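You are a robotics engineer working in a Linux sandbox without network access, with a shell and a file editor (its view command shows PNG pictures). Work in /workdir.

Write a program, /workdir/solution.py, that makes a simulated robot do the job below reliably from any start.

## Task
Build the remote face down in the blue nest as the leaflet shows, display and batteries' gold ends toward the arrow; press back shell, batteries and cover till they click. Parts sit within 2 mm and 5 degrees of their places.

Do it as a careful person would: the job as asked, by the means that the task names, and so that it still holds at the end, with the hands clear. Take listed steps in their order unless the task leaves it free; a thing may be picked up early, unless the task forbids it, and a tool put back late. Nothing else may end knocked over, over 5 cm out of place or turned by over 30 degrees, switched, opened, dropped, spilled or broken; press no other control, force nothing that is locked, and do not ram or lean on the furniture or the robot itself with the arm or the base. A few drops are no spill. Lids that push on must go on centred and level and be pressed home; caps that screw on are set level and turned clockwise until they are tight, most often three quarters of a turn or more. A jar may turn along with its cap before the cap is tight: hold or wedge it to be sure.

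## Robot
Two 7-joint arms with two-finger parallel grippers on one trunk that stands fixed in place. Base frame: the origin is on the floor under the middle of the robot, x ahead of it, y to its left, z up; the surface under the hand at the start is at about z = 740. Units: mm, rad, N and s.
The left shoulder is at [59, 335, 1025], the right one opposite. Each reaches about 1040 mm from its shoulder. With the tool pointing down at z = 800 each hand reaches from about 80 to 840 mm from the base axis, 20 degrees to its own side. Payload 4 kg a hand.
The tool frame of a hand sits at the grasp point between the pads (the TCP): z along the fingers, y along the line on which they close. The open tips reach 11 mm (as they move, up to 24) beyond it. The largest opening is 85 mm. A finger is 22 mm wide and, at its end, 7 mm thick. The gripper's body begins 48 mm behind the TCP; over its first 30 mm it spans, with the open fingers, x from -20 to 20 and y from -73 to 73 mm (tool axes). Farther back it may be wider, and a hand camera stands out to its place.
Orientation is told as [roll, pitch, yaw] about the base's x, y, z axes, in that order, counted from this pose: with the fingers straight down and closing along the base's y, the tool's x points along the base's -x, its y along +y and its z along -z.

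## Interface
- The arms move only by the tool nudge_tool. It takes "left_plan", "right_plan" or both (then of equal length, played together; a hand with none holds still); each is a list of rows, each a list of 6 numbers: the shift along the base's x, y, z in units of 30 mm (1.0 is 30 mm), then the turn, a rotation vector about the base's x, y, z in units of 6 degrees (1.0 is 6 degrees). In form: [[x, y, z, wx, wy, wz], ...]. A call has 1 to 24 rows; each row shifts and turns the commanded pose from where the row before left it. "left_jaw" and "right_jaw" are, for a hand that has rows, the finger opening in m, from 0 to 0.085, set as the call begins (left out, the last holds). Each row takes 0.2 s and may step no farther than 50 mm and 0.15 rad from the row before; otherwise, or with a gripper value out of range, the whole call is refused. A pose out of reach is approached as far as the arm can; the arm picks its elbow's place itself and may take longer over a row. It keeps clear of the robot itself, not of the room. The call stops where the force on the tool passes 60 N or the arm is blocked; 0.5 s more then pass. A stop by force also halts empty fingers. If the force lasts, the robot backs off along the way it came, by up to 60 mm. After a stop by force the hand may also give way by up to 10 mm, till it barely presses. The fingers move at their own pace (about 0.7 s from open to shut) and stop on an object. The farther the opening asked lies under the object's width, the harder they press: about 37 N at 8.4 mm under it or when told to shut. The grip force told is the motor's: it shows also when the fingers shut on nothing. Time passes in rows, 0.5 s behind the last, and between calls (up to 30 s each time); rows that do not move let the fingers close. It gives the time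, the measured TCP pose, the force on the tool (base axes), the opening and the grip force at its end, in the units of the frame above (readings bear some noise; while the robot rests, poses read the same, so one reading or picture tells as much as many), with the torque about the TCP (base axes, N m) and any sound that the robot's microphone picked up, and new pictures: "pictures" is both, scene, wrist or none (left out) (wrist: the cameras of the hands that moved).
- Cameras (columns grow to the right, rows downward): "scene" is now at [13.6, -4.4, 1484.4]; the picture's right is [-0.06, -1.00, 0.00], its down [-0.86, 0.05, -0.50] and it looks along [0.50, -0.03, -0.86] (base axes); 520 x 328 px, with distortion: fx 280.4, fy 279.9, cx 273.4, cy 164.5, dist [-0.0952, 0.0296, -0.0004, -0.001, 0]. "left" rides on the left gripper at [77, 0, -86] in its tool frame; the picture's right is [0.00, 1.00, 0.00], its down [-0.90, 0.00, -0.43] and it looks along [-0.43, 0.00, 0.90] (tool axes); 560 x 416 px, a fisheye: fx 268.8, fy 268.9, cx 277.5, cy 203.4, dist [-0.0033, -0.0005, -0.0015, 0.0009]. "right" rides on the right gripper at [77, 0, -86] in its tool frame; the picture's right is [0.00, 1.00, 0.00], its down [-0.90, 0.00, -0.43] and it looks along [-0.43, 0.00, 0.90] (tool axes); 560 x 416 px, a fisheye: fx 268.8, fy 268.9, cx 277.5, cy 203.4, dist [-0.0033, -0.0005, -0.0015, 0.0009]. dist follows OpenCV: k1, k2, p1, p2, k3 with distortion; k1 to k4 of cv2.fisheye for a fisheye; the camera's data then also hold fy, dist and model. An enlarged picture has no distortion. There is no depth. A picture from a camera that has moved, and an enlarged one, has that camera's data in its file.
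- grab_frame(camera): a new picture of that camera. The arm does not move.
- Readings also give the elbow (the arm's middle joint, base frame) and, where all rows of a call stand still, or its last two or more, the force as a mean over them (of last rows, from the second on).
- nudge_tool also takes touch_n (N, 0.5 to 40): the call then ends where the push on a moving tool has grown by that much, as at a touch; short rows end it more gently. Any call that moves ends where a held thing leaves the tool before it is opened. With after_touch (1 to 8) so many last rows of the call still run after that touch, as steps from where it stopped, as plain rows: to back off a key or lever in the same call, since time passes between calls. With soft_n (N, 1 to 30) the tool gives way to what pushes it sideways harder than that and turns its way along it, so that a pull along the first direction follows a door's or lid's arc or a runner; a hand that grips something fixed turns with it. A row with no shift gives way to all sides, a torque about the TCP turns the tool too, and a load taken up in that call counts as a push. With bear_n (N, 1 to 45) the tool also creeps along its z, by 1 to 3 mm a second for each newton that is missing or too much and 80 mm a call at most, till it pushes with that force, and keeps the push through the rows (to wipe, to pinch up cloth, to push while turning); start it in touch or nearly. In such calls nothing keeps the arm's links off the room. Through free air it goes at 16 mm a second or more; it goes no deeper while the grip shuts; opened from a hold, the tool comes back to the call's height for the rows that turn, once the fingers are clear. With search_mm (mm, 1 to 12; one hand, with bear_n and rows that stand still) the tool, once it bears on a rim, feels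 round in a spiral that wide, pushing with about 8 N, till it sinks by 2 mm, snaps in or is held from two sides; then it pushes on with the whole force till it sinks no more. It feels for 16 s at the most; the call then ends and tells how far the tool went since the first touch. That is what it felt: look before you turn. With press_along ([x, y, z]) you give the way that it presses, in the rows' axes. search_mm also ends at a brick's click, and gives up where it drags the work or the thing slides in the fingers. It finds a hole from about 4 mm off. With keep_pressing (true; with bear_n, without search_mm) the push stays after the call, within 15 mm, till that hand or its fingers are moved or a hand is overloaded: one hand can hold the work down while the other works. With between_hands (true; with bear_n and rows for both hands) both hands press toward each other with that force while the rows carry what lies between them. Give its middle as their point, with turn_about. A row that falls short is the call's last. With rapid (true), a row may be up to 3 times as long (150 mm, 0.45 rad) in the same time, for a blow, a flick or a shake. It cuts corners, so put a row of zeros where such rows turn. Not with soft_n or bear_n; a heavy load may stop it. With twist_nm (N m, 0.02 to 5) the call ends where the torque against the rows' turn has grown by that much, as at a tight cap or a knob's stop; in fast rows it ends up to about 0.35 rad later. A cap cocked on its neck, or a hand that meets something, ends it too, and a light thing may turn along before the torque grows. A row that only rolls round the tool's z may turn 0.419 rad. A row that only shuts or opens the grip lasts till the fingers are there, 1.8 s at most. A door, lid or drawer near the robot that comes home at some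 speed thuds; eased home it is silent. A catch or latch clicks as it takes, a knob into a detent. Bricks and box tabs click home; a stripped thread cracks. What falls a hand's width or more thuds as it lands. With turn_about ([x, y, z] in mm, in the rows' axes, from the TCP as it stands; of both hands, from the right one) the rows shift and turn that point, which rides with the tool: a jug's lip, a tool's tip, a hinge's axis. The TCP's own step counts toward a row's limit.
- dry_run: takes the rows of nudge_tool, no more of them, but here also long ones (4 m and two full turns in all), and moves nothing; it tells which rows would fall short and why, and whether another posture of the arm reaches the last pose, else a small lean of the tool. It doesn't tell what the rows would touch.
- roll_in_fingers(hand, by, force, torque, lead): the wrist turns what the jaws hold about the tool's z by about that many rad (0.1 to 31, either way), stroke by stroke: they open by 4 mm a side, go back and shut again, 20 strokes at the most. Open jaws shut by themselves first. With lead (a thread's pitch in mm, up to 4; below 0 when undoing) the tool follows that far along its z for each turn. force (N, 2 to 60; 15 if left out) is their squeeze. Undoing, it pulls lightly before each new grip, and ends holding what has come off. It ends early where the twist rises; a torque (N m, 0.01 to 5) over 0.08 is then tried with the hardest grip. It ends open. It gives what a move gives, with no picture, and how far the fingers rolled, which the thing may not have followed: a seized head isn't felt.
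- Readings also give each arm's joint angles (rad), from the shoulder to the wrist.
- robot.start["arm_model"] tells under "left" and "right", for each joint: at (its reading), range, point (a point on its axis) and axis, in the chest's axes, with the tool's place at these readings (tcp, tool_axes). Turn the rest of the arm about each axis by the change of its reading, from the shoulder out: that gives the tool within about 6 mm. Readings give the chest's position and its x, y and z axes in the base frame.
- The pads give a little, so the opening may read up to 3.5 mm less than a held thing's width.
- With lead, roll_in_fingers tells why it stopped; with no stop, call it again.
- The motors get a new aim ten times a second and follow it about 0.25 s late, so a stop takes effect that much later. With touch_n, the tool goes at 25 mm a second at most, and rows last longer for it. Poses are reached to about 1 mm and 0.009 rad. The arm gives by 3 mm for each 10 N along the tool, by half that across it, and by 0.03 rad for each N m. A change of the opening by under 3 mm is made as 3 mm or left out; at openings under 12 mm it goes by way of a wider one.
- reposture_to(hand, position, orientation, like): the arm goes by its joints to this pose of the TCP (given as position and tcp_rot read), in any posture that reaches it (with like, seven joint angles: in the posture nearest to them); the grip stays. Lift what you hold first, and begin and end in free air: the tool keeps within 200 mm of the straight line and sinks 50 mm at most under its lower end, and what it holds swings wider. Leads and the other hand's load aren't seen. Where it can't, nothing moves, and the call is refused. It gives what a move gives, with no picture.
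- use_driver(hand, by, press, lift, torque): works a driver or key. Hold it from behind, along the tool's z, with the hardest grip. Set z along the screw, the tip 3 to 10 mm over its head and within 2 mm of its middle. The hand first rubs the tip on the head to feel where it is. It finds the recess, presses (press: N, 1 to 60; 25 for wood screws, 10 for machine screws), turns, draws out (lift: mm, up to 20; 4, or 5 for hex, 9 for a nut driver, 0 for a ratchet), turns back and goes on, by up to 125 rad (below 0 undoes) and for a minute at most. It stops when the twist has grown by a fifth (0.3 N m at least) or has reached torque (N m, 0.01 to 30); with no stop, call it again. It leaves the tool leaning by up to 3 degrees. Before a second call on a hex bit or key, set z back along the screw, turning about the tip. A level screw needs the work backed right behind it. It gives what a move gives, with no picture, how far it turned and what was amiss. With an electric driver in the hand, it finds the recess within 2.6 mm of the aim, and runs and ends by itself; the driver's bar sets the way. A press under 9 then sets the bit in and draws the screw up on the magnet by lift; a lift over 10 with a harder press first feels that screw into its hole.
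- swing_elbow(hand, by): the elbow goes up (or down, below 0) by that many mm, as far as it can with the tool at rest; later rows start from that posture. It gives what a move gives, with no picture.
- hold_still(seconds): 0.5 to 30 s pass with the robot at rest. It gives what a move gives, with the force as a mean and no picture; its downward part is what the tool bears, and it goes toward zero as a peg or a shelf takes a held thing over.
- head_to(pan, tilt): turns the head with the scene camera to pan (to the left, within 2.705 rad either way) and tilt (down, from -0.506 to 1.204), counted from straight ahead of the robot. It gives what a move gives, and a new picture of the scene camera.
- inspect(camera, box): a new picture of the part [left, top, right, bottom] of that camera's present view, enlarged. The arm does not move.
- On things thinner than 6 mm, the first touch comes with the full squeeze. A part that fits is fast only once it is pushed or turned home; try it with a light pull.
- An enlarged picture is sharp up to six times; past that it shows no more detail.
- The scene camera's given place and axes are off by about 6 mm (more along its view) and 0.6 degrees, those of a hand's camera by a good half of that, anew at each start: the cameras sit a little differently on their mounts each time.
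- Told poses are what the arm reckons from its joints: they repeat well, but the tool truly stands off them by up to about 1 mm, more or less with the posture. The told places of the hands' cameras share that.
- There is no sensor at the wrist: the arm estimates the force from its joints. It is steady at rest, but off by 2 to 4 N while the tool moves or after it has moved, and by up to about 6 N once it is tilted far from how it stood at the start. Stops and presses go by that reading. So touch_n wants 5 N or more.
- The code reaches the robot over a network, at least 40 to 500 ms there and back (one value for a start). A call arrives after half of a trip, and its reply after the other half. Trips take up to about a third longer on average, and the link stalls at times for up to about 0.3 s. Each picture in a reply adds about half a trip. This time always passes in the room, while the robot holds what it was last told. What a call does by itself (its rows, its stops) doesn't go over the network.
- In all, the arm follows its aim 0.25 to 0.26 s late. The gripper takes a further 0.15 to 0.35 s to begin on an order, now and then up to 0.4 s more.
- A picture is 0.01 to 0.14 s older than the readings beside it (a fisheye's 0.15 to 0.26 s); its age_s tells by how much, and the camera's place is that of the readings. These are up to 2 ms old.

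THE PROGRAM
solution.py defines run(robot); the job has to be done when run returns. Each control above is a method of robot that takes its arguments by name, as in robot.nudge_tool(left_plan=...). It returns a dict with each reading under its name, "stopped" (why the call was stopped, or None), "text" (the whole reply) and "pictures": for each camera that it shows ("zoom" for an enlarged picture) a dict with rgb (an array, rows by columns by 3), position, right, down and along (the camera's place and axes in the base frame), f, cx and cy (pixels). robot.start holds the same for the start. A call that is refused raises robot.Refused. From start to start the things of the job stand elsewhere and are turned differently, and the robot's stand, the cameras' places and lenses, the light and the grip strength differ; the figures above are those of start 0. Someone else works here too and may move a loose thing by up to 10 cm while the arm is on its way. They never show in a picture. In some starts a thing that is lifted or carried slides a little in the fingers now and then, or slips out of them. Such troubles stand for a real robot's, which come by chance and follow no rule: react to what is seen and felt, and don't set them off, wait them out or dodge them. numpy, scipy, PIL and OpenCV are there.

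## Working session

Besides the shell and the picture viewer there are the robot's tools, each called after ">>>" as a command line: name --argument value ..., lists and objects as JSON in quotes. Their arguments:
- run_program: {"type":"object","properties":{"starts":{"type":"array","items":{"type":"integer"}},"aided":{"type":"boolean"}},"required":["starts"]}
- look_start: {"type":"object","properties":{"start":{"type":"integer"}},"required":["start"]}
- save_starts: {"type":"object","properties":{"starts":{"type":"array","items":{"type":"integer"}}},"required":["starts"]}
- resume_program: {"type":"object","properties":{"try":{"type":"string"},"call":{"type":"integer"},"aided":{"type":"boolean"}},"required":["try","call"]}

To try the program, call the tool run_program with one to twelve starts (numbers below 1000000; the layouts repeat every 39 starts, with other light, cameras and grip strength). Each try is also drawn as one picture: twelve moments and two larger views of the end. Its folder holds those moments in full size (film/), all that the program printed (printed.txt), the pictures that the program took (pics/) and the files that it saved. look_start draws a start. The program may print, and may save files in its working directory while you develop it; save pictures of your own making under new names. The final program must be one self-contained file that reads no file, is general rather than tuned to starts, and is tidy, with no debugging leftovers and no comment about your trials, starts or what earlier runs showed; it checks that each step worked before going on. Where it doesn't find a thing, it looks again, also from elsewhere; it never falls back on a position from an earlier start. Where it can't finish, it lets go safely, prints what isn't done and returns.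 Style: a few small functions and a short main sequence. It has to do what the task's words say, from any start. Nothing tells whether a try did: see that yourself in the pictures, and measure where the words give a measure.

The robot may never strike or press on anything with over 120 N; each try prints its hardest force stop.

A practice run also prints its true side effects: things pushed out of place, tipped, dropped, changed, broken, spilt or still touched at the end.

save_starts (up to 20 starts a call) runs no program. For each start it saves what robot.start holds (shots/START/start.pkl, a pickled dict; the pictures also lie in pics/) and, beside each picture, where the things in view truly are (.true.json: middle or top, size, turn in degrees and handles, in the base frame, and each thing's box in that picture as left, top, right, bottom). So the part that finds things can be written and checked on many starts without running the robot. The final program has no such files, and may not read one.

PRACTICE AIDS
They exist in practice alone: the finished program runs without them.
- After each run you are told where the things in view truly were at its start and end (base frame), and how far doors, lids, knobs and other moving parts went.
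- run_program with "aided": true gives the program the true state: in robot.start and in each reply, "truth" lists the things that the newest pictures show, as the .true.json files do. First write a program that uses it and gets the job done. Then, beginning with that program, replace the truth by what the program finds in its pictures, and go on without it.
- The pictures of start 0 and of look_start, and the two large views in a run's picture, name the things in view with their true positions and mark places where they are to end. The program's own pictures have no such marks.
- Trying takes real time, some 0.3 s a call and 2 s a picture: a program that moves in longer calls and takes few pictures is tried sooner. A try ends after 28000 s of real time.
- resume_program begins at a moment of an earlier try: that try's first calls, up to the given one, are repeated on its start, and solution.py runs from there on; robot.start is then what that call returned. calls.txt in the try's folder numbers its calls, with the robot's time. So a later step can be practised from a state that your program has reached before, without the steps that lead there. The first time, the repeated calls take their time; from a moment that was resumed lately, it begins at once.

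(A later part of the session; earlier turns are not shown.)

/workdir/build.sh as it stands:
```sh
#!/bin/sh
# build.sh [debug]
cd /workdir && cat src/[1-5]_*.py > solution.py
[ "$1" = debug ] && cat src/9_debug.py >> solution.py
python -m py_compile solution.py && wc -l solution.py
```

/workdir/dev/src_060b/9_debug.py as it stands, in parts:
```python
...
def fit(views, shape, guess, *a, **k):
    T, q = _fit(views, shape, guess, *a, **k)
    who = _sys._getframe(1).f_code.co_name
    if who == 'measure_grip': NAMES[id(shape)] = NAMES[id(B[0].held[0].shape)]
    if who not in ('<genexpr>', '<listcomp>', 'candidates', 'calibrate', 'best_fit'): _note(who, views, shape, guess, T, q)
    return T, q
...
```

```bash
cd /workdir && cut -c1-190 runs/063_start156/dbg.txt | tail -n +11 | grep -v "fit drift" | head -110
```

```text
      mv l t1142 [-164.5  150.6   32.7  -90.6    0.2    0.2] miss [ 0.3  0.7 -0.1] F [-0.8, -0.7, -2.3] w 32.5 0.1 stopped in row 24 (left hand): the held thing left the tool; the commanded 
Setback: the left arm did not get through: stopped in row 24 (left hand): the held thing left the tool; the commanded pose is now the measured one
locate display 
      fit check DISPLAY [3, 4] q0.66 [-157.2  148.4  -11.4   88.7   -0.5   -3.2] d [-2.4 -7.1 -5.4 -1.1 -0.5 -3.2]
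      fit check DISPLAY [3, 4] q0.92 [-154.2  148.1  -11.9   87.9    0.3    0.5] d [-0.   0.  -0.1 -0.   0.1  0.1]
      fit check DISPLAY [3, 4] q0.36 [-155.5  113.   -16.2  -92.2   13.7   -0.4] d [-0.4 -0.  -1.3  0.   3.9  0.1]
      fit check UPTURNED_DISPLAY [3, 4] q0.34 [-116.7  143.7  -12.1   -2.    -4.    -2.7] d [-0.7 -1.6 -2.5 -0.4  7.4 -1. ]
      fit check UPTURNED_DISPLAY [3, 4] q0.28 [-147.3  188.8   -2.3   87.2  -21.8    1.9] d [-0.3  0.2 -0.6  0.2  0.3  0.2]
      => display DISPLAY [-154.2  148.1  -11.9   87.9    0.3    0.5] 
stand_up display 
  pick display ('left', array([-15.4,   0. ,  17.9, 180. ,  68. ,   0. ]), 38, np.float64(15.4))
      fit pick DISPLAY [5] q0.94 [-154.   148.3  -11.8   88.4    0.3    0.5] d [ 0.1 -0.2  0.1  0.4 -0.   0. ]
      mv l t1158 [-153.7  132.6    7.3  -92.    67.8   -0.8] miss [ 0.6 -0.3  2.6] F [0.2, -1.1, 1.6] w 44.5 0.0   
      mv l t1160 [-152.5  131.6    7.9  -92.2   67.7   -0.7] miss  F [2.0, -2.4, 1.1] w 38.0 18.4   
      mv l t1161 [-154.2  133.2   15.9  -93.    67.5   -1.8] miss [-0.8  1.  -2.4] F [2.1, -0.4, -4.3] w 38.0 18.5   
      mv l t1169 [-153.2  169.5   21.4  -91.5  -37.4   -0.8] miss [0.  0.1 3. ] F [0.5, -1.4, 0.7] w 38.0 18.9 stopped in row 13 (left hand): the force on the tool changed by as much as was 
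      mv l t1171 [-153.2  169.5   21.4  -91.5  -37.4   -0.8] miss  F [0.6, -1.4, -0.2] w 43.2 0.0   
locate display 
      fit check DISPLAY [6, 7] q0.15 [-153.4  150.2  -16.1   88.8    0.6   -8.9] d [ 2.2 -0.8 -4.2  0.8  0.3 -9.5]
      fit check UPTURNED_DISPLAY [6, 7] q0.98 [-152.5  169.   -12.    88.5   -0.4    1.6] d [ 0.   0.  -0.  -0.  -0.   0.3]
      fit check UPTURNED_DISPLAY [6, 7] q0.43 [-149.8  171.9   -3.7  177.4   30.6   -1.5] d [ 4.6 -0.6 -5.4  0.4 -0.2 -0.9]
      => display UPTURNED_DISPLAY [-152.5  169.   -12.    88.5   -0.4    1.6] 
=========== flipped on purpose
locate display 
      fit check UPTURNED_DISPLAY [8, 9] q0.98 [-152.8  169.1  -12.3   88.4   -1.4    0.2] d [ 0.1  0.2 -0.2 -0.1 -1.1 -1.4]
      => display UPTURNED_DISPLAY [-152.8  169.1  -12.3   88.4   -1.4    0.2] 
stand_up display 
  set_aside display 
    pick display ('left', array([-1.7,  0. , 24.4,  0. , 12. , -0. ]), 38, np.float64(0.5))
      fit pick UPTURNED_DISPLAY [10] q1.00 [-153.1  169.2  -12.3   88.6   -1.4    0.2] d [ 0.2  0.3 -0.   0.3  0.  -0. ]
      mv l t1196 [-152.4  167.2   11.9   89.    10.6    0.4] miss [0.7 0.3 0.5] F [1.3, -0.8, 0.3] w 43.5 0.7   
      mv l t1198 [-152.7  167.3   12.5   89.    10.6    0.1] miss  F [2.6, -0.9, 1.3] w 38.0 18.7   
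      mv l t1210 [-269.4  256.1   12.8  -90.    11.9    0.1] miss [-0.1 -0.7  3. ] F [0.6, 0.2, -0.5] w 38.0 18.6 stopped in row 13 (left hand): the force on the tool changed by as much as w
      mv l t1212 [-269.4  256.1   12.8  -89.6   11.9    0.1] miss  F [0.9, 0.2, -0.8] w 43.2 0.1   
locate display 
      fit check UPTURNED_DISPLAY [11, 12] q0.93 [-269.4  254.4  -12.1  -90.4    0.7   -2.7] d [ 1.1 -0.  -0.1 -0.2  0.7 -2.7]
      => display UPTURNED_DISPLAY [-269.4  254.4  -12.1  -90.4    0.7   -2.7] 
stand_up display 
  set_aside display 
    pick display ('left', array([ -0. ,  -1.9,  23.8, -90. , -12. ,  -0. ]), 44, np.float64(2.1))
      fit pick UPTURNED_DISPLAY [13] q0.82 [-268.6  254.1  -12.1  -90.2    0.7   -2.7] d [0.3 0.9 0.  0.1 0.  0. ]
      mv l t1228 [-269.   254.2   11.1 -179.9  -14.9   -0.6] miss [0.3 0.4 0. ] F [1.4, -0.4, 1.5] w 50.5 0.4   
      mv l t1230 [-269.   253.4   12.5 -179.8  -14.8   -0.8] miss  F [0.4, -0.9, 2.9] w 44.5 18.9   
      mv l t1237 [-166.4  150.5   12.2 -179.9  -12.3    0.1] miss [-0.1  0.3  2.6] F [0.8, -0.9, -0.3] w 44.5 18.5 stopped in row 13 (left hand): the force on the tool changed by as much as 
      mv l t1238 [-166.4  150.5   12.2 -179.9  -12.3    0.1] miss  F [0.8, -0.6, -0.9] w 49.5 0.0   
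locate display 
      fit check UPTURNED_DISPLAY [14, 15] q1.00 [-165.5  150.4  -12.3  -90.6    1.2   -0.9] d [-0.2 -0.9 -0.3 -0.5  1.2 -0.9]
      => display UPTURNED_DISPLAY [-165.5  150.4  -12.3  -90.6    1.2   -0.9] 
stand_up display 
  pick display ('left', array([15.4, -0. , 18.4,  0. , 68. ,  0. ]), 38, np.float64(19.6))
      fit pick UPTURNED_DISPLAY [16] q0.96 [-165.9  150.7  -12.3  -90.1    1.3   -0.9] d [-0.2 -0.4  0.   0.5  0.   0. ]
      mv l t1256 [-165.2  134.8    7.4  -91.6   68.5   -1.7] miss [0.5 0.  2.3] F [0.5, 3.0, 0.8] w 44.5 0.0   
      mv l t1258 [-164.8  134.5    7.5  -91.7   68.6   -1.9] miss  F [2.2, 2.8, 1.1] w 38.0 18.5   
      mv l t1267 [-164.6  171.    20.4  -89.9  -36.7   -1. ] miss [ 0.3 -0.   2.9] F [0.4, -1.2, 4.5] w 38.0 18.8   
      mv l t1269 [-164.7  171.1   20.6  -89.9  -36.7   -0.9] miss  F [1.3, -1.4, -1.4] w 43.2 0.1   
      mv l t1270 [-164.9  171.7   31.7  -89.5  -36.3   -1.5] miss [-0.1  0.6 -2.3] F [0.8, -0.1, -2.6] w 43.2 0.0   
locate display 
      fit check DISPLAY [17, 18] q0.19 [-164.7  150.6  -12.3  -89.9    0.4   -0.5] d [-0.1  0.9  0.   0.7 -0.8  0.4]
      fit check DISPLAY [17, 18] q0.97 [-164.7  170.2  -11.8  -89.9    0.4    0.3] d [-0.  -0.  -0.   0.   0.   0.1]
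      fit check DISPLAY [17, 18] q0.51 [-164.8  205.8  -16.2   90.2   12.7    0.8] d [-0.2 -0.  -0.8 -0.1  2.3 -0. ]
      fit check UPTURNED_DISPLAY [17, 18] q0.42 [-165.6  202.6    2.    93.   -41.4   -4.1] d [ 0.4  0.2  1.4  0.7 -3.3 -0.6]
      => display DISPLAY [-164.7  170.2  -11.8  -89.9    0.4    0.3] 
pick display ('left', array([-14. ,   0. ,  23.2,  -0. ,   0. ,   0. ]), 38, np.float64(0.1))
      fit pick DISPLAY [19] q0.96 [-164.9  170.7  -11.8  -89.9    0.4    0.3] d [-0.4 -0.2  0.   0.1 -0.  -0. ]
      mv l t1285 [-165.2  184.7   10.3  -89.8    0.6    0.1] miss [-0.1  0.3 -0.5] F [0.3, -0.5, -2.4] w 44.5 0.1   
      mv l t1287 [-165.1  184.6   11.1  -89.8    0.6    0. ] miss  F [-0.3, -0.8, -2.1] w 38.0 18.8   
insert  
      fit measure_grip DISPLAY [20] q0.97 [46.1 -0.  26.9 -0.5 -0.5 -0.2] d [ 0.3  0.  -0.1 -0.3 -0.3 -0.2]
      fit measure_grip DISPLAY [20] q0.97 [46.2 -0.  26.7 -0.6 -0.6 -0.5] d [ 0.4 -0.  -0.2 -0.4 -0.4 -0.5]
      fit measure_grip DISPLAY [21] q0.96 [45.6 -0.2 10.6 -0.6 -0.2  0.1] d [ 0.1  0.   0.  -0.1 -0.2 -0.2]
      fit measure_grip DISPLAY [21] q0.95 [45.6 -0.2 10.6 -0.7 -0.1 -0.1] d [ 0.1  0.   0.1 -0.1 -0.2 -0.4]
      mv l t1303 [32.  -0.5 27.2 -0.1  0.4  0.1] miss [ 0.6 -0.4  7. ] F [-0.3, -0.4, -1.1] w 38.0 18.7 stopped in row 6 (left hand): the force on the tool changed by as much as was asked; t
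      mv l t1306 [30.7  0.6 27.8 -0.1  1.   0.1] miss  F [0.0, -0.4, -1.9] w 43.2 0.0   
locate display 
      fit follow_shell RIM [22, 23] q0.95 [ 0.4 -0.1  0.  -0.2 -0.2 -0. ] d [ 0.   0.4 -0.1  0.3 -0.   0. ]
      fit follow_shell RIM [22, 23] q0.97 [ 0.1 -0.  -0.2 -0.3 -0.7 -0. ] d [-0.2  0.1 -2.2 -0.2 -2.   0. ]
      fit follow_shell RIM [22, 23] q1.00 [ 0.1 -0.1 -0.1 -0.3 -0.6  0.8] d [-0.3 -0.1 -2.1 -0.1  1.1  0.8]
      fit check DISPLAY [22, 23] q0.95 [45.5 -0.4  1.3 -0.3 -0.9 -0.4] d [-0.1 -0.3  0.6  0.3 -1.  -0.4]
      => display DISPLAY [45.   0.4  1.1 -0.1 -0.7 -0.4] off [-0.4 -0.2  0.4 -0.1 -0.7 -0.4]
Giving up: enough
Not in place: keypad, infrared window, circuit board, back shell, first battery, second battery, battery cover
cpu 11 MB 241 pictures 24 done ['front shell', 'display']
```

```bash
cd /workdir && ./build.sh debug && cp -r src dev/src_063
```

```text
1655 solution.py
```

>>> run_program --starts '[172,188,203,167,170,179,195]'

```text
start 172: the program ran to its end; ended at 1943 s after 603 calls; force stops 0; side effects: none; picture: runs/064_start172/film.png
truly, at the start (base frame, mm): front shell middle [671.0, 294.0, 756.0], turned -139.0 degrees; rubber keypad middle [601.0, 88.0, 755.0], turned 164.0 degrees; display middle [675.0, 325.0, 754.0], turned -90.0 degrees; circuit board middle [523.0, 400.0, 750.0], turned -19.0 degrees; infrared window middle [622.0, -153.0, 749.0], turned -98.0 degrees; back shell middle [625.0, -25.0, 753.0], turned -90.0 degrees; small battery middle [577.0, -106.0, 757.0], turned -90.0 degrees; small battery middle [577.0, -181.0, 757.0], turned -90.0 degrees; battery cover middle [439.0, -244.0, 743.0], turned -109.0 degrees; leaflet middle [874.0, 153.0, 873.0], turned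 -84.0 degrees
truly, at the end (base frame, mm): front shell middle [625.0, 110.0, 756.0], turned -90.0 degrees; rubber keypad middle [613.0, 110.0, 754.0], turned -90.0 degrees; display middle [671.0, 110.0, 755.0], turned -90.0 degrees; circuit board middle [625.0, 110.0, 763.0], turned -90.0 degrees; infrared window middle [698.0, 110.0, 759.0], turned -90.0 degrees; back shell middle [625.0, 110.0, 765.0], turned -90.0 degrees; small battery middle [579.0, 98.0, 766.0], turned -91.0 degrees; small battery middle [579.0, 122.0, 766.0], turned -91.0 degrees; battery cover middle [580.0, 110.0, 770.0], turned -90.0 degrees
The remote is built.

start 188: the program ran to its end; ended at 1585 s after 562 calls; force stops 0; side effects: none; picture: runs/064_start188/film.png
truly, at the start (base frame, mm): front shell middle [697.0, 317.0, 757.0], turned -90.0 degrees; rubber keypad middle [588.0, 166.0, 750.0], turned -80.0 degrees; display middle [725.0, 325.0, 755.0], turned -90.0 degrees; circuit board middle [433.0, 220.0, 746.0], turned 151.0 degrees; infrared window middle [625.0, -73.0, 749.0], turned -99.0 degrees; back shell middle [660.0, 16.0, 752.0], turned -77.0 degrees; small battery middle [627.0, -106.0, 757.0], turned -90.0 degrees; small battery middle [627.0, -181.0, 757.0], turned -90.0 degrees; battery cover middle [478.0, -118.0, 743.0], turned -105.0 degrees
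truly, at the end (base frame, mm): front shell middle [675.0, 110.0, 756.0], turned -90.0 degrees; rubber keypad middle [662.0, 110.0, 754.0], turned -90.0 degrees; display middle [720.0, 110.0, 755.0], turned -90.0 degrees; circuit board middle [674.0, 110.0, 763.0], turned -90.0 degrees; infrared window middle [747.0, 110.0, 759.0], turned -90.0 degrees; back shell middle [675.0, 110.0, 765.0], turned -90.0 degrees; small battery middle [629.0, 98.0, 766.0], turned -91.0 degrees; small battery middle [629.0, 122.0, 766.0], turned -90.0 degrees; battery cover middle [630.0, 110.0, 770.0], turned -90.0 degrees
The remote is built.

start 203: the program ran to its end; ended at 917 s after 437 calls; force stops 0; side effects: none; picture: runs/064_start203/film.png
truly, at the start (base frame, mm): front shell middle [625.0, 195.0, 756.0], turned -90.0 degrees; rubber keypad middle [412.0, 161.0, 743.0], turned -94.0 degrees; display middle [675.0, 276.0, 757.0], turned -90.0 degrees; circuit board middle [642.0, 306.0, 755.0], turned 90.0 degrees; infrared window middle [624.0, -214.0, 749.0], turned -104.0 degrees; back shell middle [568.0, -58.0, 753.0], turned 79.0 degrees; small battery middle [577.0, -156.0, 757.0], turned -90.0 degrees; small battery middle [577.0, -231.0, 757.0], turned -90.0 degrees; battery cover middle [787.0, -265.0, 743.0], turned 73.0 degrees
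truly, at the end (base frame, mm): front shell middle [625.0, 61.0, 756.0], turned -90.0 degrees; rubber keypad middle [612.0, 60.0, 754.0], turned -90.0 degrees; display middle [671.0, 61.0, 755.0], turned -90.0 degrees; circuit board middle [624.0, 61.0, 763.0], turned -90.0 degrees; infrared window middle [698.0, 61.0, 759.0], turned 90.0 degrees; back shell middle [625.0, 61.0, 765.0], turned -90.0 degrees; small battery middle [579.0, 49.0, 766.0], turned -90.0 degrees; small battery middle [579.0, 73.0, 766.0], turned -91.0 degrees; battery cover middle [580.0, 61.0, 770.0], turned 90.0 degrees
The remote is built.

start 167: the program ran to its end; ended at 1091 s after 483 calls; force stops 0; side effects: none; picture: runs/064_start167/film.png
truly, at the start (base frame, mm): front shell middle [422.0, 65.0, 744.0], turned -56.0 degrees; rubber keypad middle [534.0, 260.0, 750.0], turned -180.0 degrees; display middle [675.0, 275.0, 754.0], turned -90.0 degrees; circuit board middle [668.0, 296.0, 759.0], turned 39.0 degrees; infrared window middle [640.0, -240.0, 749.0], turned -87.0 degrees; back shell middle [538.0, -74.0, 753.0], turned 67.0 degrees; small battery middle [577.0, -156.0, 757.0], turned -90.0 degrees; small battery middle [577.0, -231.0, 757.0], turned -90.0 degrees; battery cover middle [642.0, 57.0, 755.0], turned -29.0 degrees
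truly, at the end (base frame, mm): front shell middle [625.0, 60.0, 756.0], turned -90.0 degrees; rubber keypad middle [612.0, 61.0, 754.0], turned -90.0 degrees; display middle [671.0, 61.0, 755.0], turned -90.0 degrees; circuit board middle [625.0, 60.0, 763.0], turned -90.0 degrees; infrared window middle [698.0, 60.0, 759.0], turned 90.0 degrees; back shell middle [625.0, 60.0, 765.0], turned -90.0 degrees; small battery middle [579.0, 48.0, 766.0], turned -91.0 degrees; small battery middle [579.0, 72.0, 766.0], turned -89.0 degrees; battery cover middle [580.0, 60.0, 770.0], turned -89.0 degrees
The remote is built.

start 170: the program ran to its end; ended at 1391 s after 629 calls; force stops 0; side effects: none; picture: runs/064_start170/film.png
truly, at the start (base frame, mm): front shell middle [492.0, 287.0, 744.0], turned 17.0 degrees; rubber keypad middle [563.0, 153.0, 743.0], turned -121.0 degrees; display middle [775.0, 325.0, 754.0], turned -90.0 degrees; circuit board middle [744.0, 309.0, 759.0], turned 119.0 degrees; infrared window middle [721.0, -141.0, 749.0], turned -86.0 degrees; back shell middle [531.0, -66.0, 749.0], turned -148.0 degrees; small battery middle [677.0, -106.0, 757.0], turned -90.0 degrees; small battery middle [677.0, -181.0, 757.0], turned -90.0 degrees; battery cover middle [729.0, 162.0, 753.0], turned 51.0 degrees
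truly, at the end (base frame, mm): front shell middle [725.0, 110.0, 756.0], turned -90.0 degrees; rubber keypad middle [712.0, 110.0, 754.0], turned -90.0 degrees; display middle [769.0, 111.0, 755.0], turned -90.0 degrees; circuit board middle [723.0, 110.0, 764.0], turned -90.0 degrees; infrared window middle [797.0, 111.0, 759.0], turned -89.0 degrees; back shell middle [725.0, 110.0, 765.0], turned -90.0 degrees; small battery middle [679.0, 98.0, 766.0], turned -90.0 degrees; small battery middle [679.0, 122.0, 766.0], turned -89.0 degrees; battery cover middle [680.0, 110.0, 770.0], turned -90.0 degrees
The remote is built.

start 179: the program ran to its end; ended at 566 s after 305 calls; force stops 0; side effects: none; picture: runs/064_start179/film.png
truly, at the start (base frame, mm): front shell middle [477.0, -38.0, 744.0], turned -5.0 degrees; rubber keypad middle [724.0, 358.0, 743.0], turned -8.0 degrees; display middle [675.0, 175.0, 754.0], turned -90.0 degrees; circuit board middle [690.0, 219.0, 758.0], turned -14.0 degrees; infrared window middle [605.0, -290.0, 749.0], turned -66.0 degrees; back shell middle [407.0, -408.0, 749.0], turned 72.0 degrees; small battery middle [577.0, -256.0, 757.0], turned -90.0 degrees; small battery middle [577.0, -331.0, 757.0], turned -90.0 degrees; battery cover middle [610.0, -12.0, 755.0], turned -154.0 degrees
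truly, at the end (base frame, mm): front shell middle [624.0, -42.0, 761.0], turned -91.0 degrees; rubber keypad middle [724.0, 358.0, 743.0], turned -8.0 degrees; display middle [675.0, 175.0, 754.0], turned -90.0 degrees; circuit board middle [690.0, 219.0, 758.0], turned -14.0 degrees; back shell middle [407.0, -408.0, 749.0], turned 72.0 degrees; small battery middle [577.0, -256.0, 757.0], turned -90.0 degrees; small battery middle [577.0, -331.0, 757.0], turned -90.0 degrees; battery cover middle [612.0, -15.0, 755.0], turned -154.0 degrees
Not in place: front shell, display, keypad, infrared window,

start 195: the program ran to its end; ended at 1751 s after 634 calls; force stops 0; side effects: none; picture: runs/064_start195/film.png
truly, at the start (base frame, mm): front shell middle [703.0, 242.0, 757.0], turned 122.0 degrees; rubber keypad middle [466.0, 88.0, 743.0], turned 180.0 degrees; display middle [725.0, 275.0, 754.0], turned -90.0 degrees; circuit board middle [652.0, 429.0, 750.0], turned -125.0 degrees; infrared window middle [676.0, -205.0, 749.0], turned -86.0 degrees; back shell middle [674.0, -80.0, 753.0], turned -85.0 degrees; small battery middle [627.0, -156.0, 757.0], turned -90.0 degrees; small battery middle [627.0, -231.0, 757.0], turned -90.0 degrees; battery cover middle [702.0, -355.0, 743.0], turned 117.0 degrees
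truly, at the end (base frame, mm): front shell middle [675.0, 60.0, 756.0], turned -90.0 degrees; rubber keypad middle [662.0, 60.0, 754.0], turned -90.0 degrees; display middle [720.0, 61.0, 755.0], turned -90.0 degrees; circuit board middle [674.0, 61.0, 763.0], turned -90.0 degrees; infrared window middle [747.0, 61.0, 759.0], turned -90.0 degrees; back shell middle [675.0, 60.0, 765.0], turned -90.0 degrees; small battery middle [629.0, 73.0, 766.0], turned -91.0 degrees; small battery middle [629.0, 49.0, 766.0], turned -90.0 degrees; battery cover middle [630.0, 60.0, 770.0], turned 91.0 degrees
The remote is built.
```

```bash
cd /workdir; cut -c1-190 runs/064_start179/dbg.txt | grep -v "fit drift" | head -90
```

```text
take_stock  
      unfold left [ 400.  271. 1020.   10.   -0.    0.] [-0.318, 0.159, -0.565, 1.801, 0.093, 1.206, 2.695] None
      unfold right [ 400. -270. 1020.  -10.    0.   -0.] [-0.328, 0.162, -0.579, 1.799, 0.098, 1.21, 2.693] None
  survey  
  measure_nest  
      fit sighting NEST [8] q0.90 [ 1.1 -1.   1.8 -0.   0.3 -0.3] d [ 1.1 -1.   1.8 -0.   0.3 -0.3]
      fit sighting NEST [8] q0.16 [ 1.1 12.8  1.8 -3.8 -0.  -1. ] d [ 1.1 12.8  1.8 -3.8 -0.  -1. ]
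      fit sighting NEST [8] q0.90 [ 1.1 -1.   1.8 -0.   0.3 -0.3] d [ 1.1 -1.   1.8 -0.   0.3 -0.3]
      fit sighting NEST [8] q0.90 [ 1.1 -1.   1.8 -0.   0.3 -0.3] d [ 1.1 -1.   1.8 -0.   0.3 -0.3]
      fit sighting NEST [8] q0.18 [ 11.2   8.8 -16.5  -5.5  -0.6  -0.4] d [ 11.2   8.8 -16.5  -5.5  -0.6  -0.4]
      fit sighting NEST [8] q0.80 [ 1.9 -1.6 -0.7  0.2 -0.5 -0.3] d [ 1.9 -1.6 -0.7  0.2 -0.5 -0.3]
      fit sighting NEST [8] q0.90 [ 1.1 -1.   1.8 -0.   0.3 -0.3] d [ 1.1 -1.   1.8 -0.   0.3 -0.3]
      fit sighting NEST [8] q0.12 [-2.2 12.9 -5.  -7.3 -0.5  0.1] d [-2.2 12.9 -5.  -7.3 -0.5  0.1]
      fit sighting NEST [8] q0.90 [ 1.1 -1.   1.8 -0.   0.3 -0.3] d [ 1.1 -1.   1.8 -0.   0.3 -0.3]
      fit sighting NEST [9] q0.90 [ 1.3 -0.6  1.  -0.   0.4 -0.2] d [ 1.3 -0.6  1.  -0.   0.4 -0.2]
      fit sighting NEST [9] q0.89 [ 1.3 -0.6  1.  -0.   0.4 -0.3] d [ 1.3 -0.6  1.  -0.   0.4 -0.3]
      fit sighting NEST [9] q0.90 [ 1.3 -0.6  1.  -0.   0.4 -0.2] d [ 1.3 -0.6  1.  -0.   0.4 -0.2]
      fit sighting NEST [9] q0.90 [ 1.3 -0.6  1.  -0.   0.4 -0.2] d [ 1.3 -0.6  1.  -0.   0.4 -0.2]
      fit sighting NEST [9] q0.19 [  9.9  10.3 -11.2  -4.9  -1.1  -2.8] d [  9.9  10.3 -11.2  -4.9  -1.1  -2.8]
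      fit sighting NEST [9] q0.56 [  6.5  -2.5 -10.1   0.7  -2.8   0.5] d [  6.5  -2.5 -10.1   0.7  -2.8   0.5]
      fit sighting NEST [9] q0.77 [ 0.2 -0.4  1.6 -0.1  0.1 -1. ] d [ 0.2 -0.4  1.6 -0.1  0.1 -1. ]
      fit sighting NEST [9] q0.15 [-1.8  9.9  2.2 -9.  -0.6 -0.6] d [-1.8  9.9  2.2 -9.  -0.6 -0.6]
      fit sighting NEST [9] q0.90 [ 1.3 -0.6  1.  -0.   0.4 -0.3] d [ 1.3 -0.6  1.  -0.   0.4 -0.3]
      fit sighting NEST [10] q0.87 [ 3.   3.   0.8  0.  -0.  -0.1] d [ 3.   3.   0.8  0.  -0.  -0.1]
      fit sighting NEST [10] q0.87 [ 3.   3.   0.8  0.  -0.  -0.1] d [ 3.   3.   0.8  0.  -0.  -0.1]
      fit sighting NEST [10] q0.29 [  2.  -12.2   0.7  -0.4  -0.9  -0.1] d [  2.  -12.2   0.7  -0.4  -0.9  -0.1]
      fit sighting NEST [10] q0.87 [ 3.   3.   0.8  0.  -0.  -0.1] d [ 3.   3.   0.8  0.  -0.  -0.1]
      fit sighting NEST [10] q0.87 [ 3.   3.   0.8  0.  -0.  -0.1] d [ 3.   3.   0.8  0.  -0.  -0.1]
      fit sighting NEST [10] q0.28 [  2.  -12.1   0.7  -0.3  -0.9  -0.1] d [  2.  -12.1   0.7  -0.3  -0.9  -0.1]
      fit sighting NEST [10] q0.34 [-16.6   3.2   4.5  -0.1   1.1  -2.4] d [-16.6   3.2   4.5  -0.1   1.1  -2.4]
      fit sighting NEST [10] q0.34 [-16.7   3.2   4.4  -0.1   1.1  -2.4] d [-16.7   3.2   4.4  -0.1   1.1  -2.4]
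      fit sighting NEST [10] q0.15 [-17.8 -12.9   7.5  -1.2  -0.   -1.5] d [-17.8 -12.9   7.5  -1.2  -0.   -1.5]
      fit sighting NEST [11] q0.89 [-1.1  4.1  0.8 -0.   0.1  0.2] d [-1.1  4.1  0.8 -0.   0.1  0.2]
      fit sighting NEST [11] q0.90 [-1.1  4.1  0.8 -0.   0.1  0.2] d [-1.1  4.1  0.8 -0.   0.1  0.2]
      fit sighting NEST [11] q0.29 [ -0.7 -11.2   0.3   0.1   0.6   0.1] d [ -0.7 -11.2   0.3   0.1   0.6   0.1]
      fit sighting NEST [11] q0.90 [-1.1  4.1  0.8 -0.   0.1  0.2] d [-1.1  4.1  0.8 -0.   0.1  0.2]
      fit sighting NEST [11] q0.89 [-1.1  4.1  0.8 -0.   0.1  0.2] d [-1.1  4.1  0.8 -0.   0.1  0.2]
      fit sighting NEST [11] q0.16 [ 8.1 -8.8 -5.8 -0.   0.3 -0.4] d [ 8.1 -8.8 -5.8 -0.   0.3 -0.4]
      fit sighting NEST [11] q0.89 [-1.1  4.1  0.8 -0.   0.1  0.2] d [-1.1  4.1  0.8 -0.   0.1  0.2]
      fit sighting NEST [11] q0.90 [-1.1  4.1  0.8 -0.   0.1  0.2] d [-1.1  4.1  0.8 -0.   0.1  0.2]
      fit sighting NEST [11] q0.27 [ -6.4 -12.   -6.3  -0.   -0.    0. ] d [ -6.4 -12.   -6.3  -0.   -0.    0. ]
      fit sighting NEST [12] q0.90 [-2.3  1.3  0.1 -0.   0.2 -0.2] d [-2.3  1.3  0.1 -0.   0.2 -0.2]
      fit sighting NEST [12] q0.90 [-2.3  1.3  0.1 -0.   0.2 -0.2] d [-2.3  1.3  0.1 -0.   0.2 -0.2]
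      fit sighting NEST [12] q0.90 [-2.3  1.3  0.1 -0.   0.2 -0.2] d [-2.3  1.3  0.1 -0.   0.2 -0.2]
      fit sighting NEST [12] q0.40 [15.   1.4 -0.4 -0.   0.2 -0.8] d [15.   1.4 -0.4 -0.   0.2 -0.8]
      fit sighting NEST [12] q0.17 [17.5  8.4  7.4  3.6 -0.2  0.2] d [17.5  8.4  7.4  3.6 -0.2  0.2]
      fit sighting NEST [12] q0.39 [15.3  0.1 -1.6 -0.4  0.8  0.7] d [15.3  0.1 -1.6 -0.4  0.8  0.7]
      fit sighting NEST [12] q0.90 [-2.3  1.3  0.1 -0.   0.2 -0.2] d [-2.3  1.3  0.1 -0.   0.2 -0.2]
      fit sighting NEST [12] q0.90 [-2.3  1.3  0.1 -0.   0.2 -0.2] d [-2.3  1.3  0.1 -0.   0.2 -0.2]
      fit sighting NEST [12] q0.90 [-2.3  1.3  0.1 -0.   0.2 -0.2] d [-2.3  1.3  0.1 -0.   0.2 -0.2]
      fit sighting NEST [13] q0.91 [ 2.3  1.7 -1.7 -0.2 -0.1  0. ] d [ 2.3  1.7 -1.7 -0.2 -0.1  0. ]
      fit sighting NEST [13] q0.91 [ 2.3  1.7 -1.7 -0.2 -0.1  0. ] d [ 2.3  1.7 -1.7 -0.2 -0.1  0. ]
      fit sighting NEST [13] q0.30 [ 2.3 -8.  -1.8 -0.2 -0.   0. ] d [ 2.3 -8.  -1.8 -0.2 -0.   0. ]
      fit sighting NEST [13] q0.91 [ 2.3  1.7 -1.7 -0.2 -0.1  0. ] d [ 2.3  1.7 -1.7 -0.2 -0.1  0. ]
      fit sighting NEST [13] q0.91 [ 2.3  1.7 -1.7 -0.2 -0.1  0. ] d [ 2.3  1.7 -1.7 -0.2 -0.1  0. ]
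      fit sighting NEST [13] q0.30 [ 2.3 -8.  -1.8 -0.2 -0.   0. ] d [ 2.3 -8.  -1.8 -0.2 -0.   0. ]
      fit sighting NEST [13] q0.91 [ 2.3  1.7 -1.7 -0.2 -0.1  0. ] d [ 2.3  1.7 -1.7 -0.2 -0.1  0. ]
      fit sighting NEST [13] q0.92 [ 2.3  1.7 -1.7 -0.2 -0.1  0. ] d [ 2.3  1.7 -1.7 -0.2 -0.1  0. ]
      fit sighting NEST [13] q0.14 [ -2.2 -10.9  -5.5  -3.6   0.5  -0.5] d [ -2.2 -10.9  -5.5  -3.6   0.5  -0.5]
      fit sighting NEST [14] q0.86 [ 2.1  1.5 -2.5 -0.1 -0.1 -0. ] d [ 2.1  1.5 -2.5 -0.1 -0.1 -0. ]
      fit sighting NEST [14] q0.85 [ 2.1  1.4 -2.5 -0.1 -0.1 -0. ] d [ 2.1  1.4 -2.5 -0.1 -0.1 -0. ]
      fit sighting NEST [14] q0.18 [ 0.  -7.3 -2.4  5.6 -2.4  1.2] d [ 0.  -7.3 -2.4  5.6 -2.4  1.2]
      fit sighting NEST [14] q0.86 [ 2.1  1.5 -2.5 -0.1 -0.1  0. ] d [ 2.1  1.5 -2.5 -0.1 -0.1  0. ]
      fit sighting NEST [14] q0.85 [ 2.1  1.5 -2.5 -0.1 -0.1 -0. ] d [ 2.1  1.5 -2.5 -0.1 -0.1 -0. ]
      fit sighting NEST [14] q0.13 [ 7.6 -8.9 -9.7  6.6 -0.3  0.3] d [ 7.6 -8.9 -9.7  6.6 -0.3  0.3]
      fit sighting NEST [14] q0.85 [ 2.1  1.4 -2.5 -0.1 -0.1 -0. ] d [ 2.1  1.4 -2.5 -0.1 -0.1 -0. ]
      fit sighting NEST [14] q0.43 [-9.2  3.1 16.6 -0.4  2.1 -0.4] d [-9.2  3.1 16.6 -0.4  2.1 -0.4]
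      fit sighting NEST [14] q0.15 [ -6.4 -12.8   9.4   9.4   0.    0.8] d [ -6.4 -12.8   9.4   9.4   0.    0.8]
      fit sighting NEST [15] q0.90 [ 0.4  1.  -2.3 -0.2 -0.1 -0.5] d [ 0.4  1.  -2.3 -0.2 -0.1 -0.5]
      fit sighting NEST [15] q0.90 [ 0.4  1.  -2.3 -0.2 -0.1 -0.5] d [ 0.4  1.  -2.3 -0.2 -0.1 -0.5]
      fit sighting NEST [15] q0.90 [ 0.4  1.  -2.3 -0.2 -0.1 -0.5] d [ 0.4  1.  -2.3 -0.2 -0.1 -0.5]
      fit sighting NEST [15] q0.90 [ 0.4  1.  -2.3 -0.2 -0.1 -0.5] d [ 0.4  1.  -2.3 -0.2 -0.1 -0.5]
      fit sighting NEST [15] q0.90 [ 0.4  1.  -2.3 -0.2 -0.1 -0.5] d [ 0.4  1.  -2.3 -0.2 -0.1 -0.5]
      fit sighting NEST [15] q0.47 [  6.3  -6.4 -17.1   0.6  -1.7   1. ] d [  6.3  -6.4 -17.1   0.6  -1.7   1. ]
      fit sighting NEST [15] q0.90 [ 0.4  1.  -2.3 -0.2 -0.1 -0.5] d [ 0.4  1.  -2.3 -0.2 -0.1 -0.5]
      fit sighting NEST [15] q0.42 [-9.7 10.4 18.3 -0.4  0.6 -0.5] d [-9.7 10.4 18.3 -0.4  0.6 -0.5]
      fit sighting NEST [15] q0.19 [ -9.9  -9.9 -12.6  -0.2  -1.1  -0.5] d [ -9.9  -9.9 -12.6  -0.2  -1.1  -0.5]
      fit sighting NEST [16] q0.90 [-0.2  2.1 -2.3 -0.2  0.2  0.2] d [-0.2  2.1 -2.3 -0.2  0.2  0.2]
      fit sighting NEST [16] q0.90 [-0.2  2.1 -2.3 -0.2  0.2  0.2] d [-0.2  2.1 -2.3 -0.2  0.2  0.2]
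      fit sighting NEST [16] q0.18 [ 0.9 -2.6 -2.5 -3.2  1.1  1.6] d [ 0.9 -2.6 -2.5 -3.2  1.1  1.6]
      fit sighting NEST [16] q0.90 [-0.2  2.1 -2.3 -0.2  0.2  0.2] d [-0.2  2.1 -2.3 -0.2  0.2  0.2]
      fit sighting NEST [16] q0.89 [-0.2  2.1 -2.4 -0.2  0.2  0.2] d [-0.2  2.1 -2.4 -0.2  0.2  0.2]
      fit sighting NEST [16] q0.16 [ 9.1 -8.4 -8.2 -3.7  0.6  0.1] d [ 9.1 -8.4 -8.2 -3.7  0.6  0.1]
      fit sighting NEST [16] q0.36 [-7.5  2.7  6.7 -0.5  4.4 -2.8] d [-7.5  2.7  6.7 -0.5  4.4 -2.8]
      fit sighting NEST [16] q0.35 [-7.4  2.7  6.8 -0.5  4.6 -2.4] d [-7.4  2.7  6.8 -0.5  4.6 -2.4]
      fit sighting NEST [16] q0.20 [-14.   -8.5   9.1  -7.6   0.8   1.7] d [-14.   -8.5   9.1  -7.6   0.8   1.7]
      fit sighting NEST [17] q0.87 [ 1.1  2.9 -2.4 -0.1 -0.   0.3] d [ 1.1  2.9 -2.4 -0.1 -0.   0.3]
      fit sighting NEST [17] q0.88 [ 1.1  2.9 -2.4 -0.1 -0.   0.3] d [ 1.1  2.9 -2.4 -0.1 -0.   0.3]
      fit sighting NEST [17] q0.27 [  1.  -12.4  -2.6  -0.2  -0.    0.3] d [  1.  -12.4  -2.6  -0.2  -0.    0.3]
      fit sighting NEST [17] q0.87 [ 1.1  2.9 -2.4 -0.1 -0.   0.3] d [ 1.1  2.9 -2.4 -0.1 -0.   0.3]
```

```bash
cd /workdir && cat dev/sum.sh; dev/sum.sh 064 150 | head -150
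```

```text
#!/bin/sh
# sum.sh RUNPREFIX : setbacks and unusual steps per start
for d in /workdir/runs/$1_start*; do
  echo "== ${d##*/}: $(grep -E '^(The remote|Not in|Traceback)' $d/dbg.txt | cut -c1-50) | $(tail -n1 $d/dbg.txt | cut -d' ' -f1-6) | minq $(grep -oE 'fit (pick|measure_grip) [A-Z_]+ \[[0-9]+\] q[0-9.]+' $d/dbg.txt | awk '{print $5, $2, $3}' | sort | head -1)"
  grep -E "^ *(Setback|Giving|set_aside|coax|stand_up|untangle|survey|press|pick)" $d/dbg.txt | sed -E "s/^ +//; s/\('(l|r)[a-z]+'.*, \(?(np.float64\()?(-?[0-9.]+)\)*$/\1\3/; s/stopped in row [0-9]+ \((left|right) hand\): /!/; s/; the commanded.*//; s/the (left|right) arm did not get through: /\1 /; s/^pick ([a-z]+).* ([lr][-0-9.]+)$/\1:\2/; s/^(press|set_aside|coax|stand_up|untangle) ([a-z]+).*/\1(\2)/; s/Setback: (.*)/<\1>/; s/ +$//" | tail -n +2 | tr '\n' ' ' | cut -c1-${2:-700}; echo
done
== 064_start167: The remote is built. | cpu 52 MB 434 pictures 142 | minq q0.66 measure_grip COVER
set_aside(battery) battery:r0.1 front:l1.3 untangle(circuit) set_aside(circuit) circuit:l-0.2 set_aside(circuit) circuit:l0.0 set_aside(display) displ

== 064_start170: The remote is built. | cpu 67 MB 432 pictures 166 | minq q0.39 measure_grip COVER
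set_aside(battery) battery:l-0.1 front:l-0.2 untangle(circuit) set_aside(circuit) circuit:l-0.2 set_aside(keypad) keypad:l-0.2 set_aside(circuit) circ

== 064_start172: The remote is built. | cpu 60 MB 429 pictures 155 | minq q0.71 measure_grip BATTERY
untangle(front) set_aside(front) front:l0.4 set_aside(front) front:l1.9 set_aside(front) front:l0.2 set_aside(front) front:l36.2 set_aside(keypad) key

== 064_start179: Not in place: front shell, display, keypad, infrar | cpu 40 MB 432 pictures 85 | minq q0.85 measure_grip FRONT
front:r-0.0 front:r-0.0 front:r-0.0 front:r-0.0 front:r-0.0 front:r-0.0 front:r-0.0 front:r-0.0 front:r-0.0 front:r-0.0 front:r-0.0 front:r-0.0 front:

== 064_start188: The remote is built. | cpu 56 MB 434 pictures 148 | minq q0.53 measure_grip WINDOW
untangle(front) set_aside(front) front:l-0.0 set_aside(keypad) keypad:l0.4 set_aside(front) front:l3.1 set_aside(front) front:l17.6 front:l0.1 set_asi

== 064_start195: The remote is built. | cpu 83 MB 431 pictures 179 | minq q0.07 pick FRONT
untangle(front) set_aside(front) front:l-0.2 set_aside(front) front:r-0.0 <right !the held thing left the tool> set_aside(front) front:r-0.0 set_aside

== 064_start203: The remote is built. | cpu 51 MB 428 pictures 132 | minq q0.73 measure_grip BATTERY
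front:l-0.2 untangle(circuit) set_aside(circuit) circuit:l-0.0 set_aside(back) back:r0.1 set_aside(circuit) circuit:r0.1 display:l0.9 <the display can
```

```bash
cd /workdir && sed -i "s/if who not in ('<genexpr>', /if who not in ('sighting', '<genexpr>', /" src/9_debug.py; cut -c1-190 runs/064_start179/dbg.txt | grep -v "fit drift\|fit sighting" | head -70
```

```text
take_stock  
      unfold left [ 400.  271. 1020.   10.   -0.    0.] [-0.318, 0.159, -0.565, 1.801, 0.093, 1.206, 2.695] None
      unfold right [ 400. -270. 1020.  -10.    0.   -0.] [-0.328, 0.162, -0.579, 1.799, 0.098, 1.21, 2.693] None
  survey  
  measure_nest  
nest [624.38 -39.7  752.    -0.13   0.     0.  ] leaflet [124.7  60.5 -10.5   0.1   0.    0. ] [array([ 1.03, -0.83,  0.05,  0.46,  0.3 ,  0.14]), array([ 0.57,  0.97, -2.37, -0.1 , -0.06,  
    front shell FRONT [-149.2    0.8  -11.4   84.7   -0.2    2.3]
    display DISPLAY [ 49.1 214.2  -0.1  -0.3  -0.2  -0.1]
    keypad KEYPAD [ 96.8 396.1 -10.7  81.3   0.6   2.2]
    infrared window WINDOW [ -18.7 -250.2   -7.4   24.8   -1.6    1.5]
    circuit board BOARD [ 64.  257.8   0.4  75.7   0.6  -0.1]
    back shell BACK [-217.2 -368.5  -11.6  161.9    0.8   -0.6]
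    first battery BATTERY [ -46.7 -291.2    5.2    0.1    0.2    0. ]
    second battery BATTERY [ -46.8 -216.2    4.7    0.    -0.3   -0.2]
    battery cover COVER [-263.4 -356.2  -10.7  161.8   -0.2   -0.5]
locate front shell 
      fit check FRONT [18, 19] q0.99 [-148.1    1.1  -12.4   84.6   -0.6    1.6] d [ 0.4 -1.1 -1.  -0.  -0.3 -0.7]
      => front shell FRONT [-148.1    1.1  -12.4   84.6   -0.6    1.6] 
slide front shell 
      mv r t127 [-147.9    1.4   13.6 -180.    -0.1    0.1] miss [0.3 0.3 7.8] F [1.4, 0.2, -0.3] w 0.0 22.6 stopped in row 7 (right hand): the force on the tool changed by as much as was as
      mv r t144 [-192.5    1.3   13.3 -180.     0.1    0. ] miss [1.4 0.  2.2] F [1.7, 0.3, 7.9] w 0.0 20.1   
locate front shell 
      fit check FRONT [20, 21] q1.00 [-188.1    2.1  -12.1   85.1   -0.     0.3] d [ 1.7 -4.9  0.4  0.5  0.6 -1.3]
      => front shell FRONT [-188.1    2.1  -12.1   85.1   -0.     0.3] 
pick front shell ('right', array([ 0. ,  0. , 21.3, -0. ,  0. , -0. ]), 50.6, np.float64(-0.0))
      fit pick FRONT [22] q1.00 [-187.9    2.   -12.1   85.1   -0.1    0.3] d [-0.1 -0.2  0.   0.  -0.1 -0. ]
      mv r t164 [-187.7    2.6    7.9   85.    -0.1    0.6] miss [ 0.1  0.6 -0.6] F [-1.4, 0.1, -0.4] w 56.4 0.1   
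      mv r t166 [-187.6    2.7    9.2   85.    -0.1    0.4] miss  F [-2.0, -0.2, 1.4] w 50.4 16.8   
insert  
      fit measure_grip FRONT [23] q0.98 [ 0.   0.4 25.6 -0.1  0.3  0. ] d [-0.1  0.4 -0.  -0.1  0.1 -0.1]
      fit measure_grip FRONT [23] q0.98 [ 0.   0.4 25.6 -0.1  0.3 -0.1] d [-0.1  0.4 -0.  -0.1  0.1 -0.2]
      fit measure_grip FRONT [24] q0.98 [ 0.5  0.6 10.5  0.4  0.  -0.2] d [-0.1 -0.1 -0.3  0.1  0.2 -0.2]
      fit measure_grip FRONT [24] q0.98 [ 0.5  0.6 10.4  0.4 -0.  -0.5] d [-0.1 -0.1 -0.4  0.1  0.1 -0.4]
      mv r t184 [ 1.3  0.7 27.3  0.1 -0.2  0.4] miss [0.3 0.8 9. ] F [-0.6, -0.9, 1.0] w 50.4 17.0 stopped in row 5 (right hand): the force on the tool changed by as much as was asked; the  
      mv r t186 [ 0.6 -0.9 28.3  0.  -0.2  0.4] miss  F [0.2, 0.4, 0.3] w 55.7 0.0   
locate front shell 
      fit check FRONT [25, 26] q0.86 [ 0.  -0.6  4.7 -0.5  0.1  3.1] d [-0.2 -0.9  4.7 -0.5  0.2  3.1]
      => front shell FRONT [-0.2 -1.1  4.8 -0.6  0.1  3.1] off [-0.2 -1.1  4.8 -0.6  0.1  3.1]
pick front shell ('right', array([ 0. ,  0. , 21.3, -0. ,  0. ,  0. ]), 50.6, np.float64(-0.0))
      fit pick FRONT [27] q0.96 [ 0.  -0.3  4.8 -0.5  0.1  3.1] d [ 0.2  0.7  0.   0.1 -0.   0. ]
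      mv r t206 [-0.2 -1.9 25.5 -0.4  0.3  3.1] miss [-0.2 -0.4  0.1] F [-0.4, 0.8, -0.3] w 56.4 0.1   
      mv r t208 [-0.1 -1.9 26.  -0.4  0.2  3.2] miss  F [-0.5, 0.8, 0.4] w 50.4 18.0   
insert  
      fit measure_grip FRONT [28] q0.98 [ 0.   0.7 26.6 -0.1 -0.4 -0.5] d [ 0.3  0.3  1.  -0.1 -0.2 -0.3]
      fit measure_grip FRONT [28] q0.96 [-0.3  0.7 27.3 -0.1 -0.  -1.3] d [ 0.   0.3  1.6 -0.1  0.2 -1.1]
      fit measure_grip FRONT [29] q0.98 [-0.3  0.5 11.  -0.1  0.4 -0.2] d [-0.1 -0.3  0.3  0.1  0.5 -0.3]
      fit measure_grip FRONT [29] q0.97 [-0.4  0.5 11.1 -0.1  0.5 -1. ] d [-0.1 -0.3  0.4  0.1  0.6 -1.2]
      mv r t217 [ 0.1  0.3 26.9  0.1 -0.2  0.7] miss [ 0.5  0.5 10.1] F [-1.2, -1.7, 2.0] w 50.4 18.4 stopped in row 4 (right hand): the force on the tool changed by as much as was asked; th
      mv r t220 [-0.8 -0.9 27.8  0.1 -0.2  0.7] miss  F [-0.9, -0.9, 0.8] w 56.4 0.0   
locate front shell 
      fit check FRONT [30, 31] q0.86 [-0.4 -1.   5.   0.3 -0.2  4. ] d [-0.4 -1.1  5.   0.2 -0.2  4. ]
      => front shell FRONT [-0.9 -0.9  5.2  0.2 -0.2  4. ] off [-0.9 -0.9  5.2  0.2 -0.2  4. ]
pick front shell ('right', array([ 0. ,  0. , 21.3, -0. ,  0. ,  0. ]), 50.6, np.float64(-0.0))
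      fit pick FRONT [32] q0.95 [-0.7 -1.   5.2  0.3 -0.1  4. ] d [ 0.2 -0.1 -0.   0.1  0.  -0. ]
      mv r t234 [-0.2 -3.  25.5  0.2 -0.1  3.9] miss [ 0.5 -0.5 -0.2] F [0.3, 0.6, -1.0] w 57.1 0.1   
      mv r t237 [-0.5 -2.9 26.1  0.2 -0.2  3.9] miss  F [0.2, 0.5, -1.0] w 50.4 17.1   
insert  
      fit measure_grip FRONT [33] q0.95 [-0.1  0.2 25.3  0.   0.2 -0.5] d [ 0.1  0.4 -0.3 -0.2  0.1 -0.4]
      fit measure_grip FRONT [33] q0.95 [ 0.   0.2 25.2 -0.   0.1 -1. ] d [ 0.2  0.4 -0.4 -0.2  0.  -0.9]
      fit measure_grip FRONT [34] q0.97 [ 0.3  0.3 10.4  0.   0.2 -0.1] d [ 0.  -0.1 -0.1  0.   0.1 -0.3]
      fit measure_grip FRONT [34] q0.96 [ 0.3  0.3 10.4 -0.   0.2 -0.7] d [ 0.  -0.1 -0.1 -0.   0.1 -0.9]
      mv r t246 [ 0.7  0.3 27.5  0.2 -0.2  0.7] miss [0.5 0.4 9.4] F [-0.3, -0.3, 1.4] w 50.4 16.9 stopped in row 5 (right hand): the force on the tool changed by as much as was asked; the  
      mv r t248 [-0.1 -0.5 28.4  0.2 -0.6  0.7] miss  F [0.3, 0.1, 0.9] w 55.7 0.0   
locate front shell 
      fit check FRONT [35, 36] q0.86 [-0.  -0.4  4.8  0.3  0.2  3. ] d [-0.2 -0.8  4.8  0.2  0.2  3. ]
      => front shell FRONT [-0.3 -0.8  4.8  0.1  0.1  3. ] off [-0.3 -0.8  4.8  0.1  0.1  3. ]
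pick front shell ('right', array([ 0. , -0. , 21.3,  0. ,  0. ,  0. ]), 50.6, np.float64(-0.0))
      fit pick FRONT [37] q0.94 [ 0.  -0.4  4.9  0.2  0.1  3. ] d [ 0.4  0.4  0.   0.1 -0.   0. ]
      mv r t268 [ 0.1 -1.1 25.   0.1  0.2  3.3] miss [ 0.   0.4 -0.4] F [1.5, 1.5, 2.5] w 56.4 0.0   
      mv r t270 [ 0.2 -1.3 25.8  0.1  0.2  3. ] miss  F [1.6, 1.4, 1.9] w 50.4 18.0   
```

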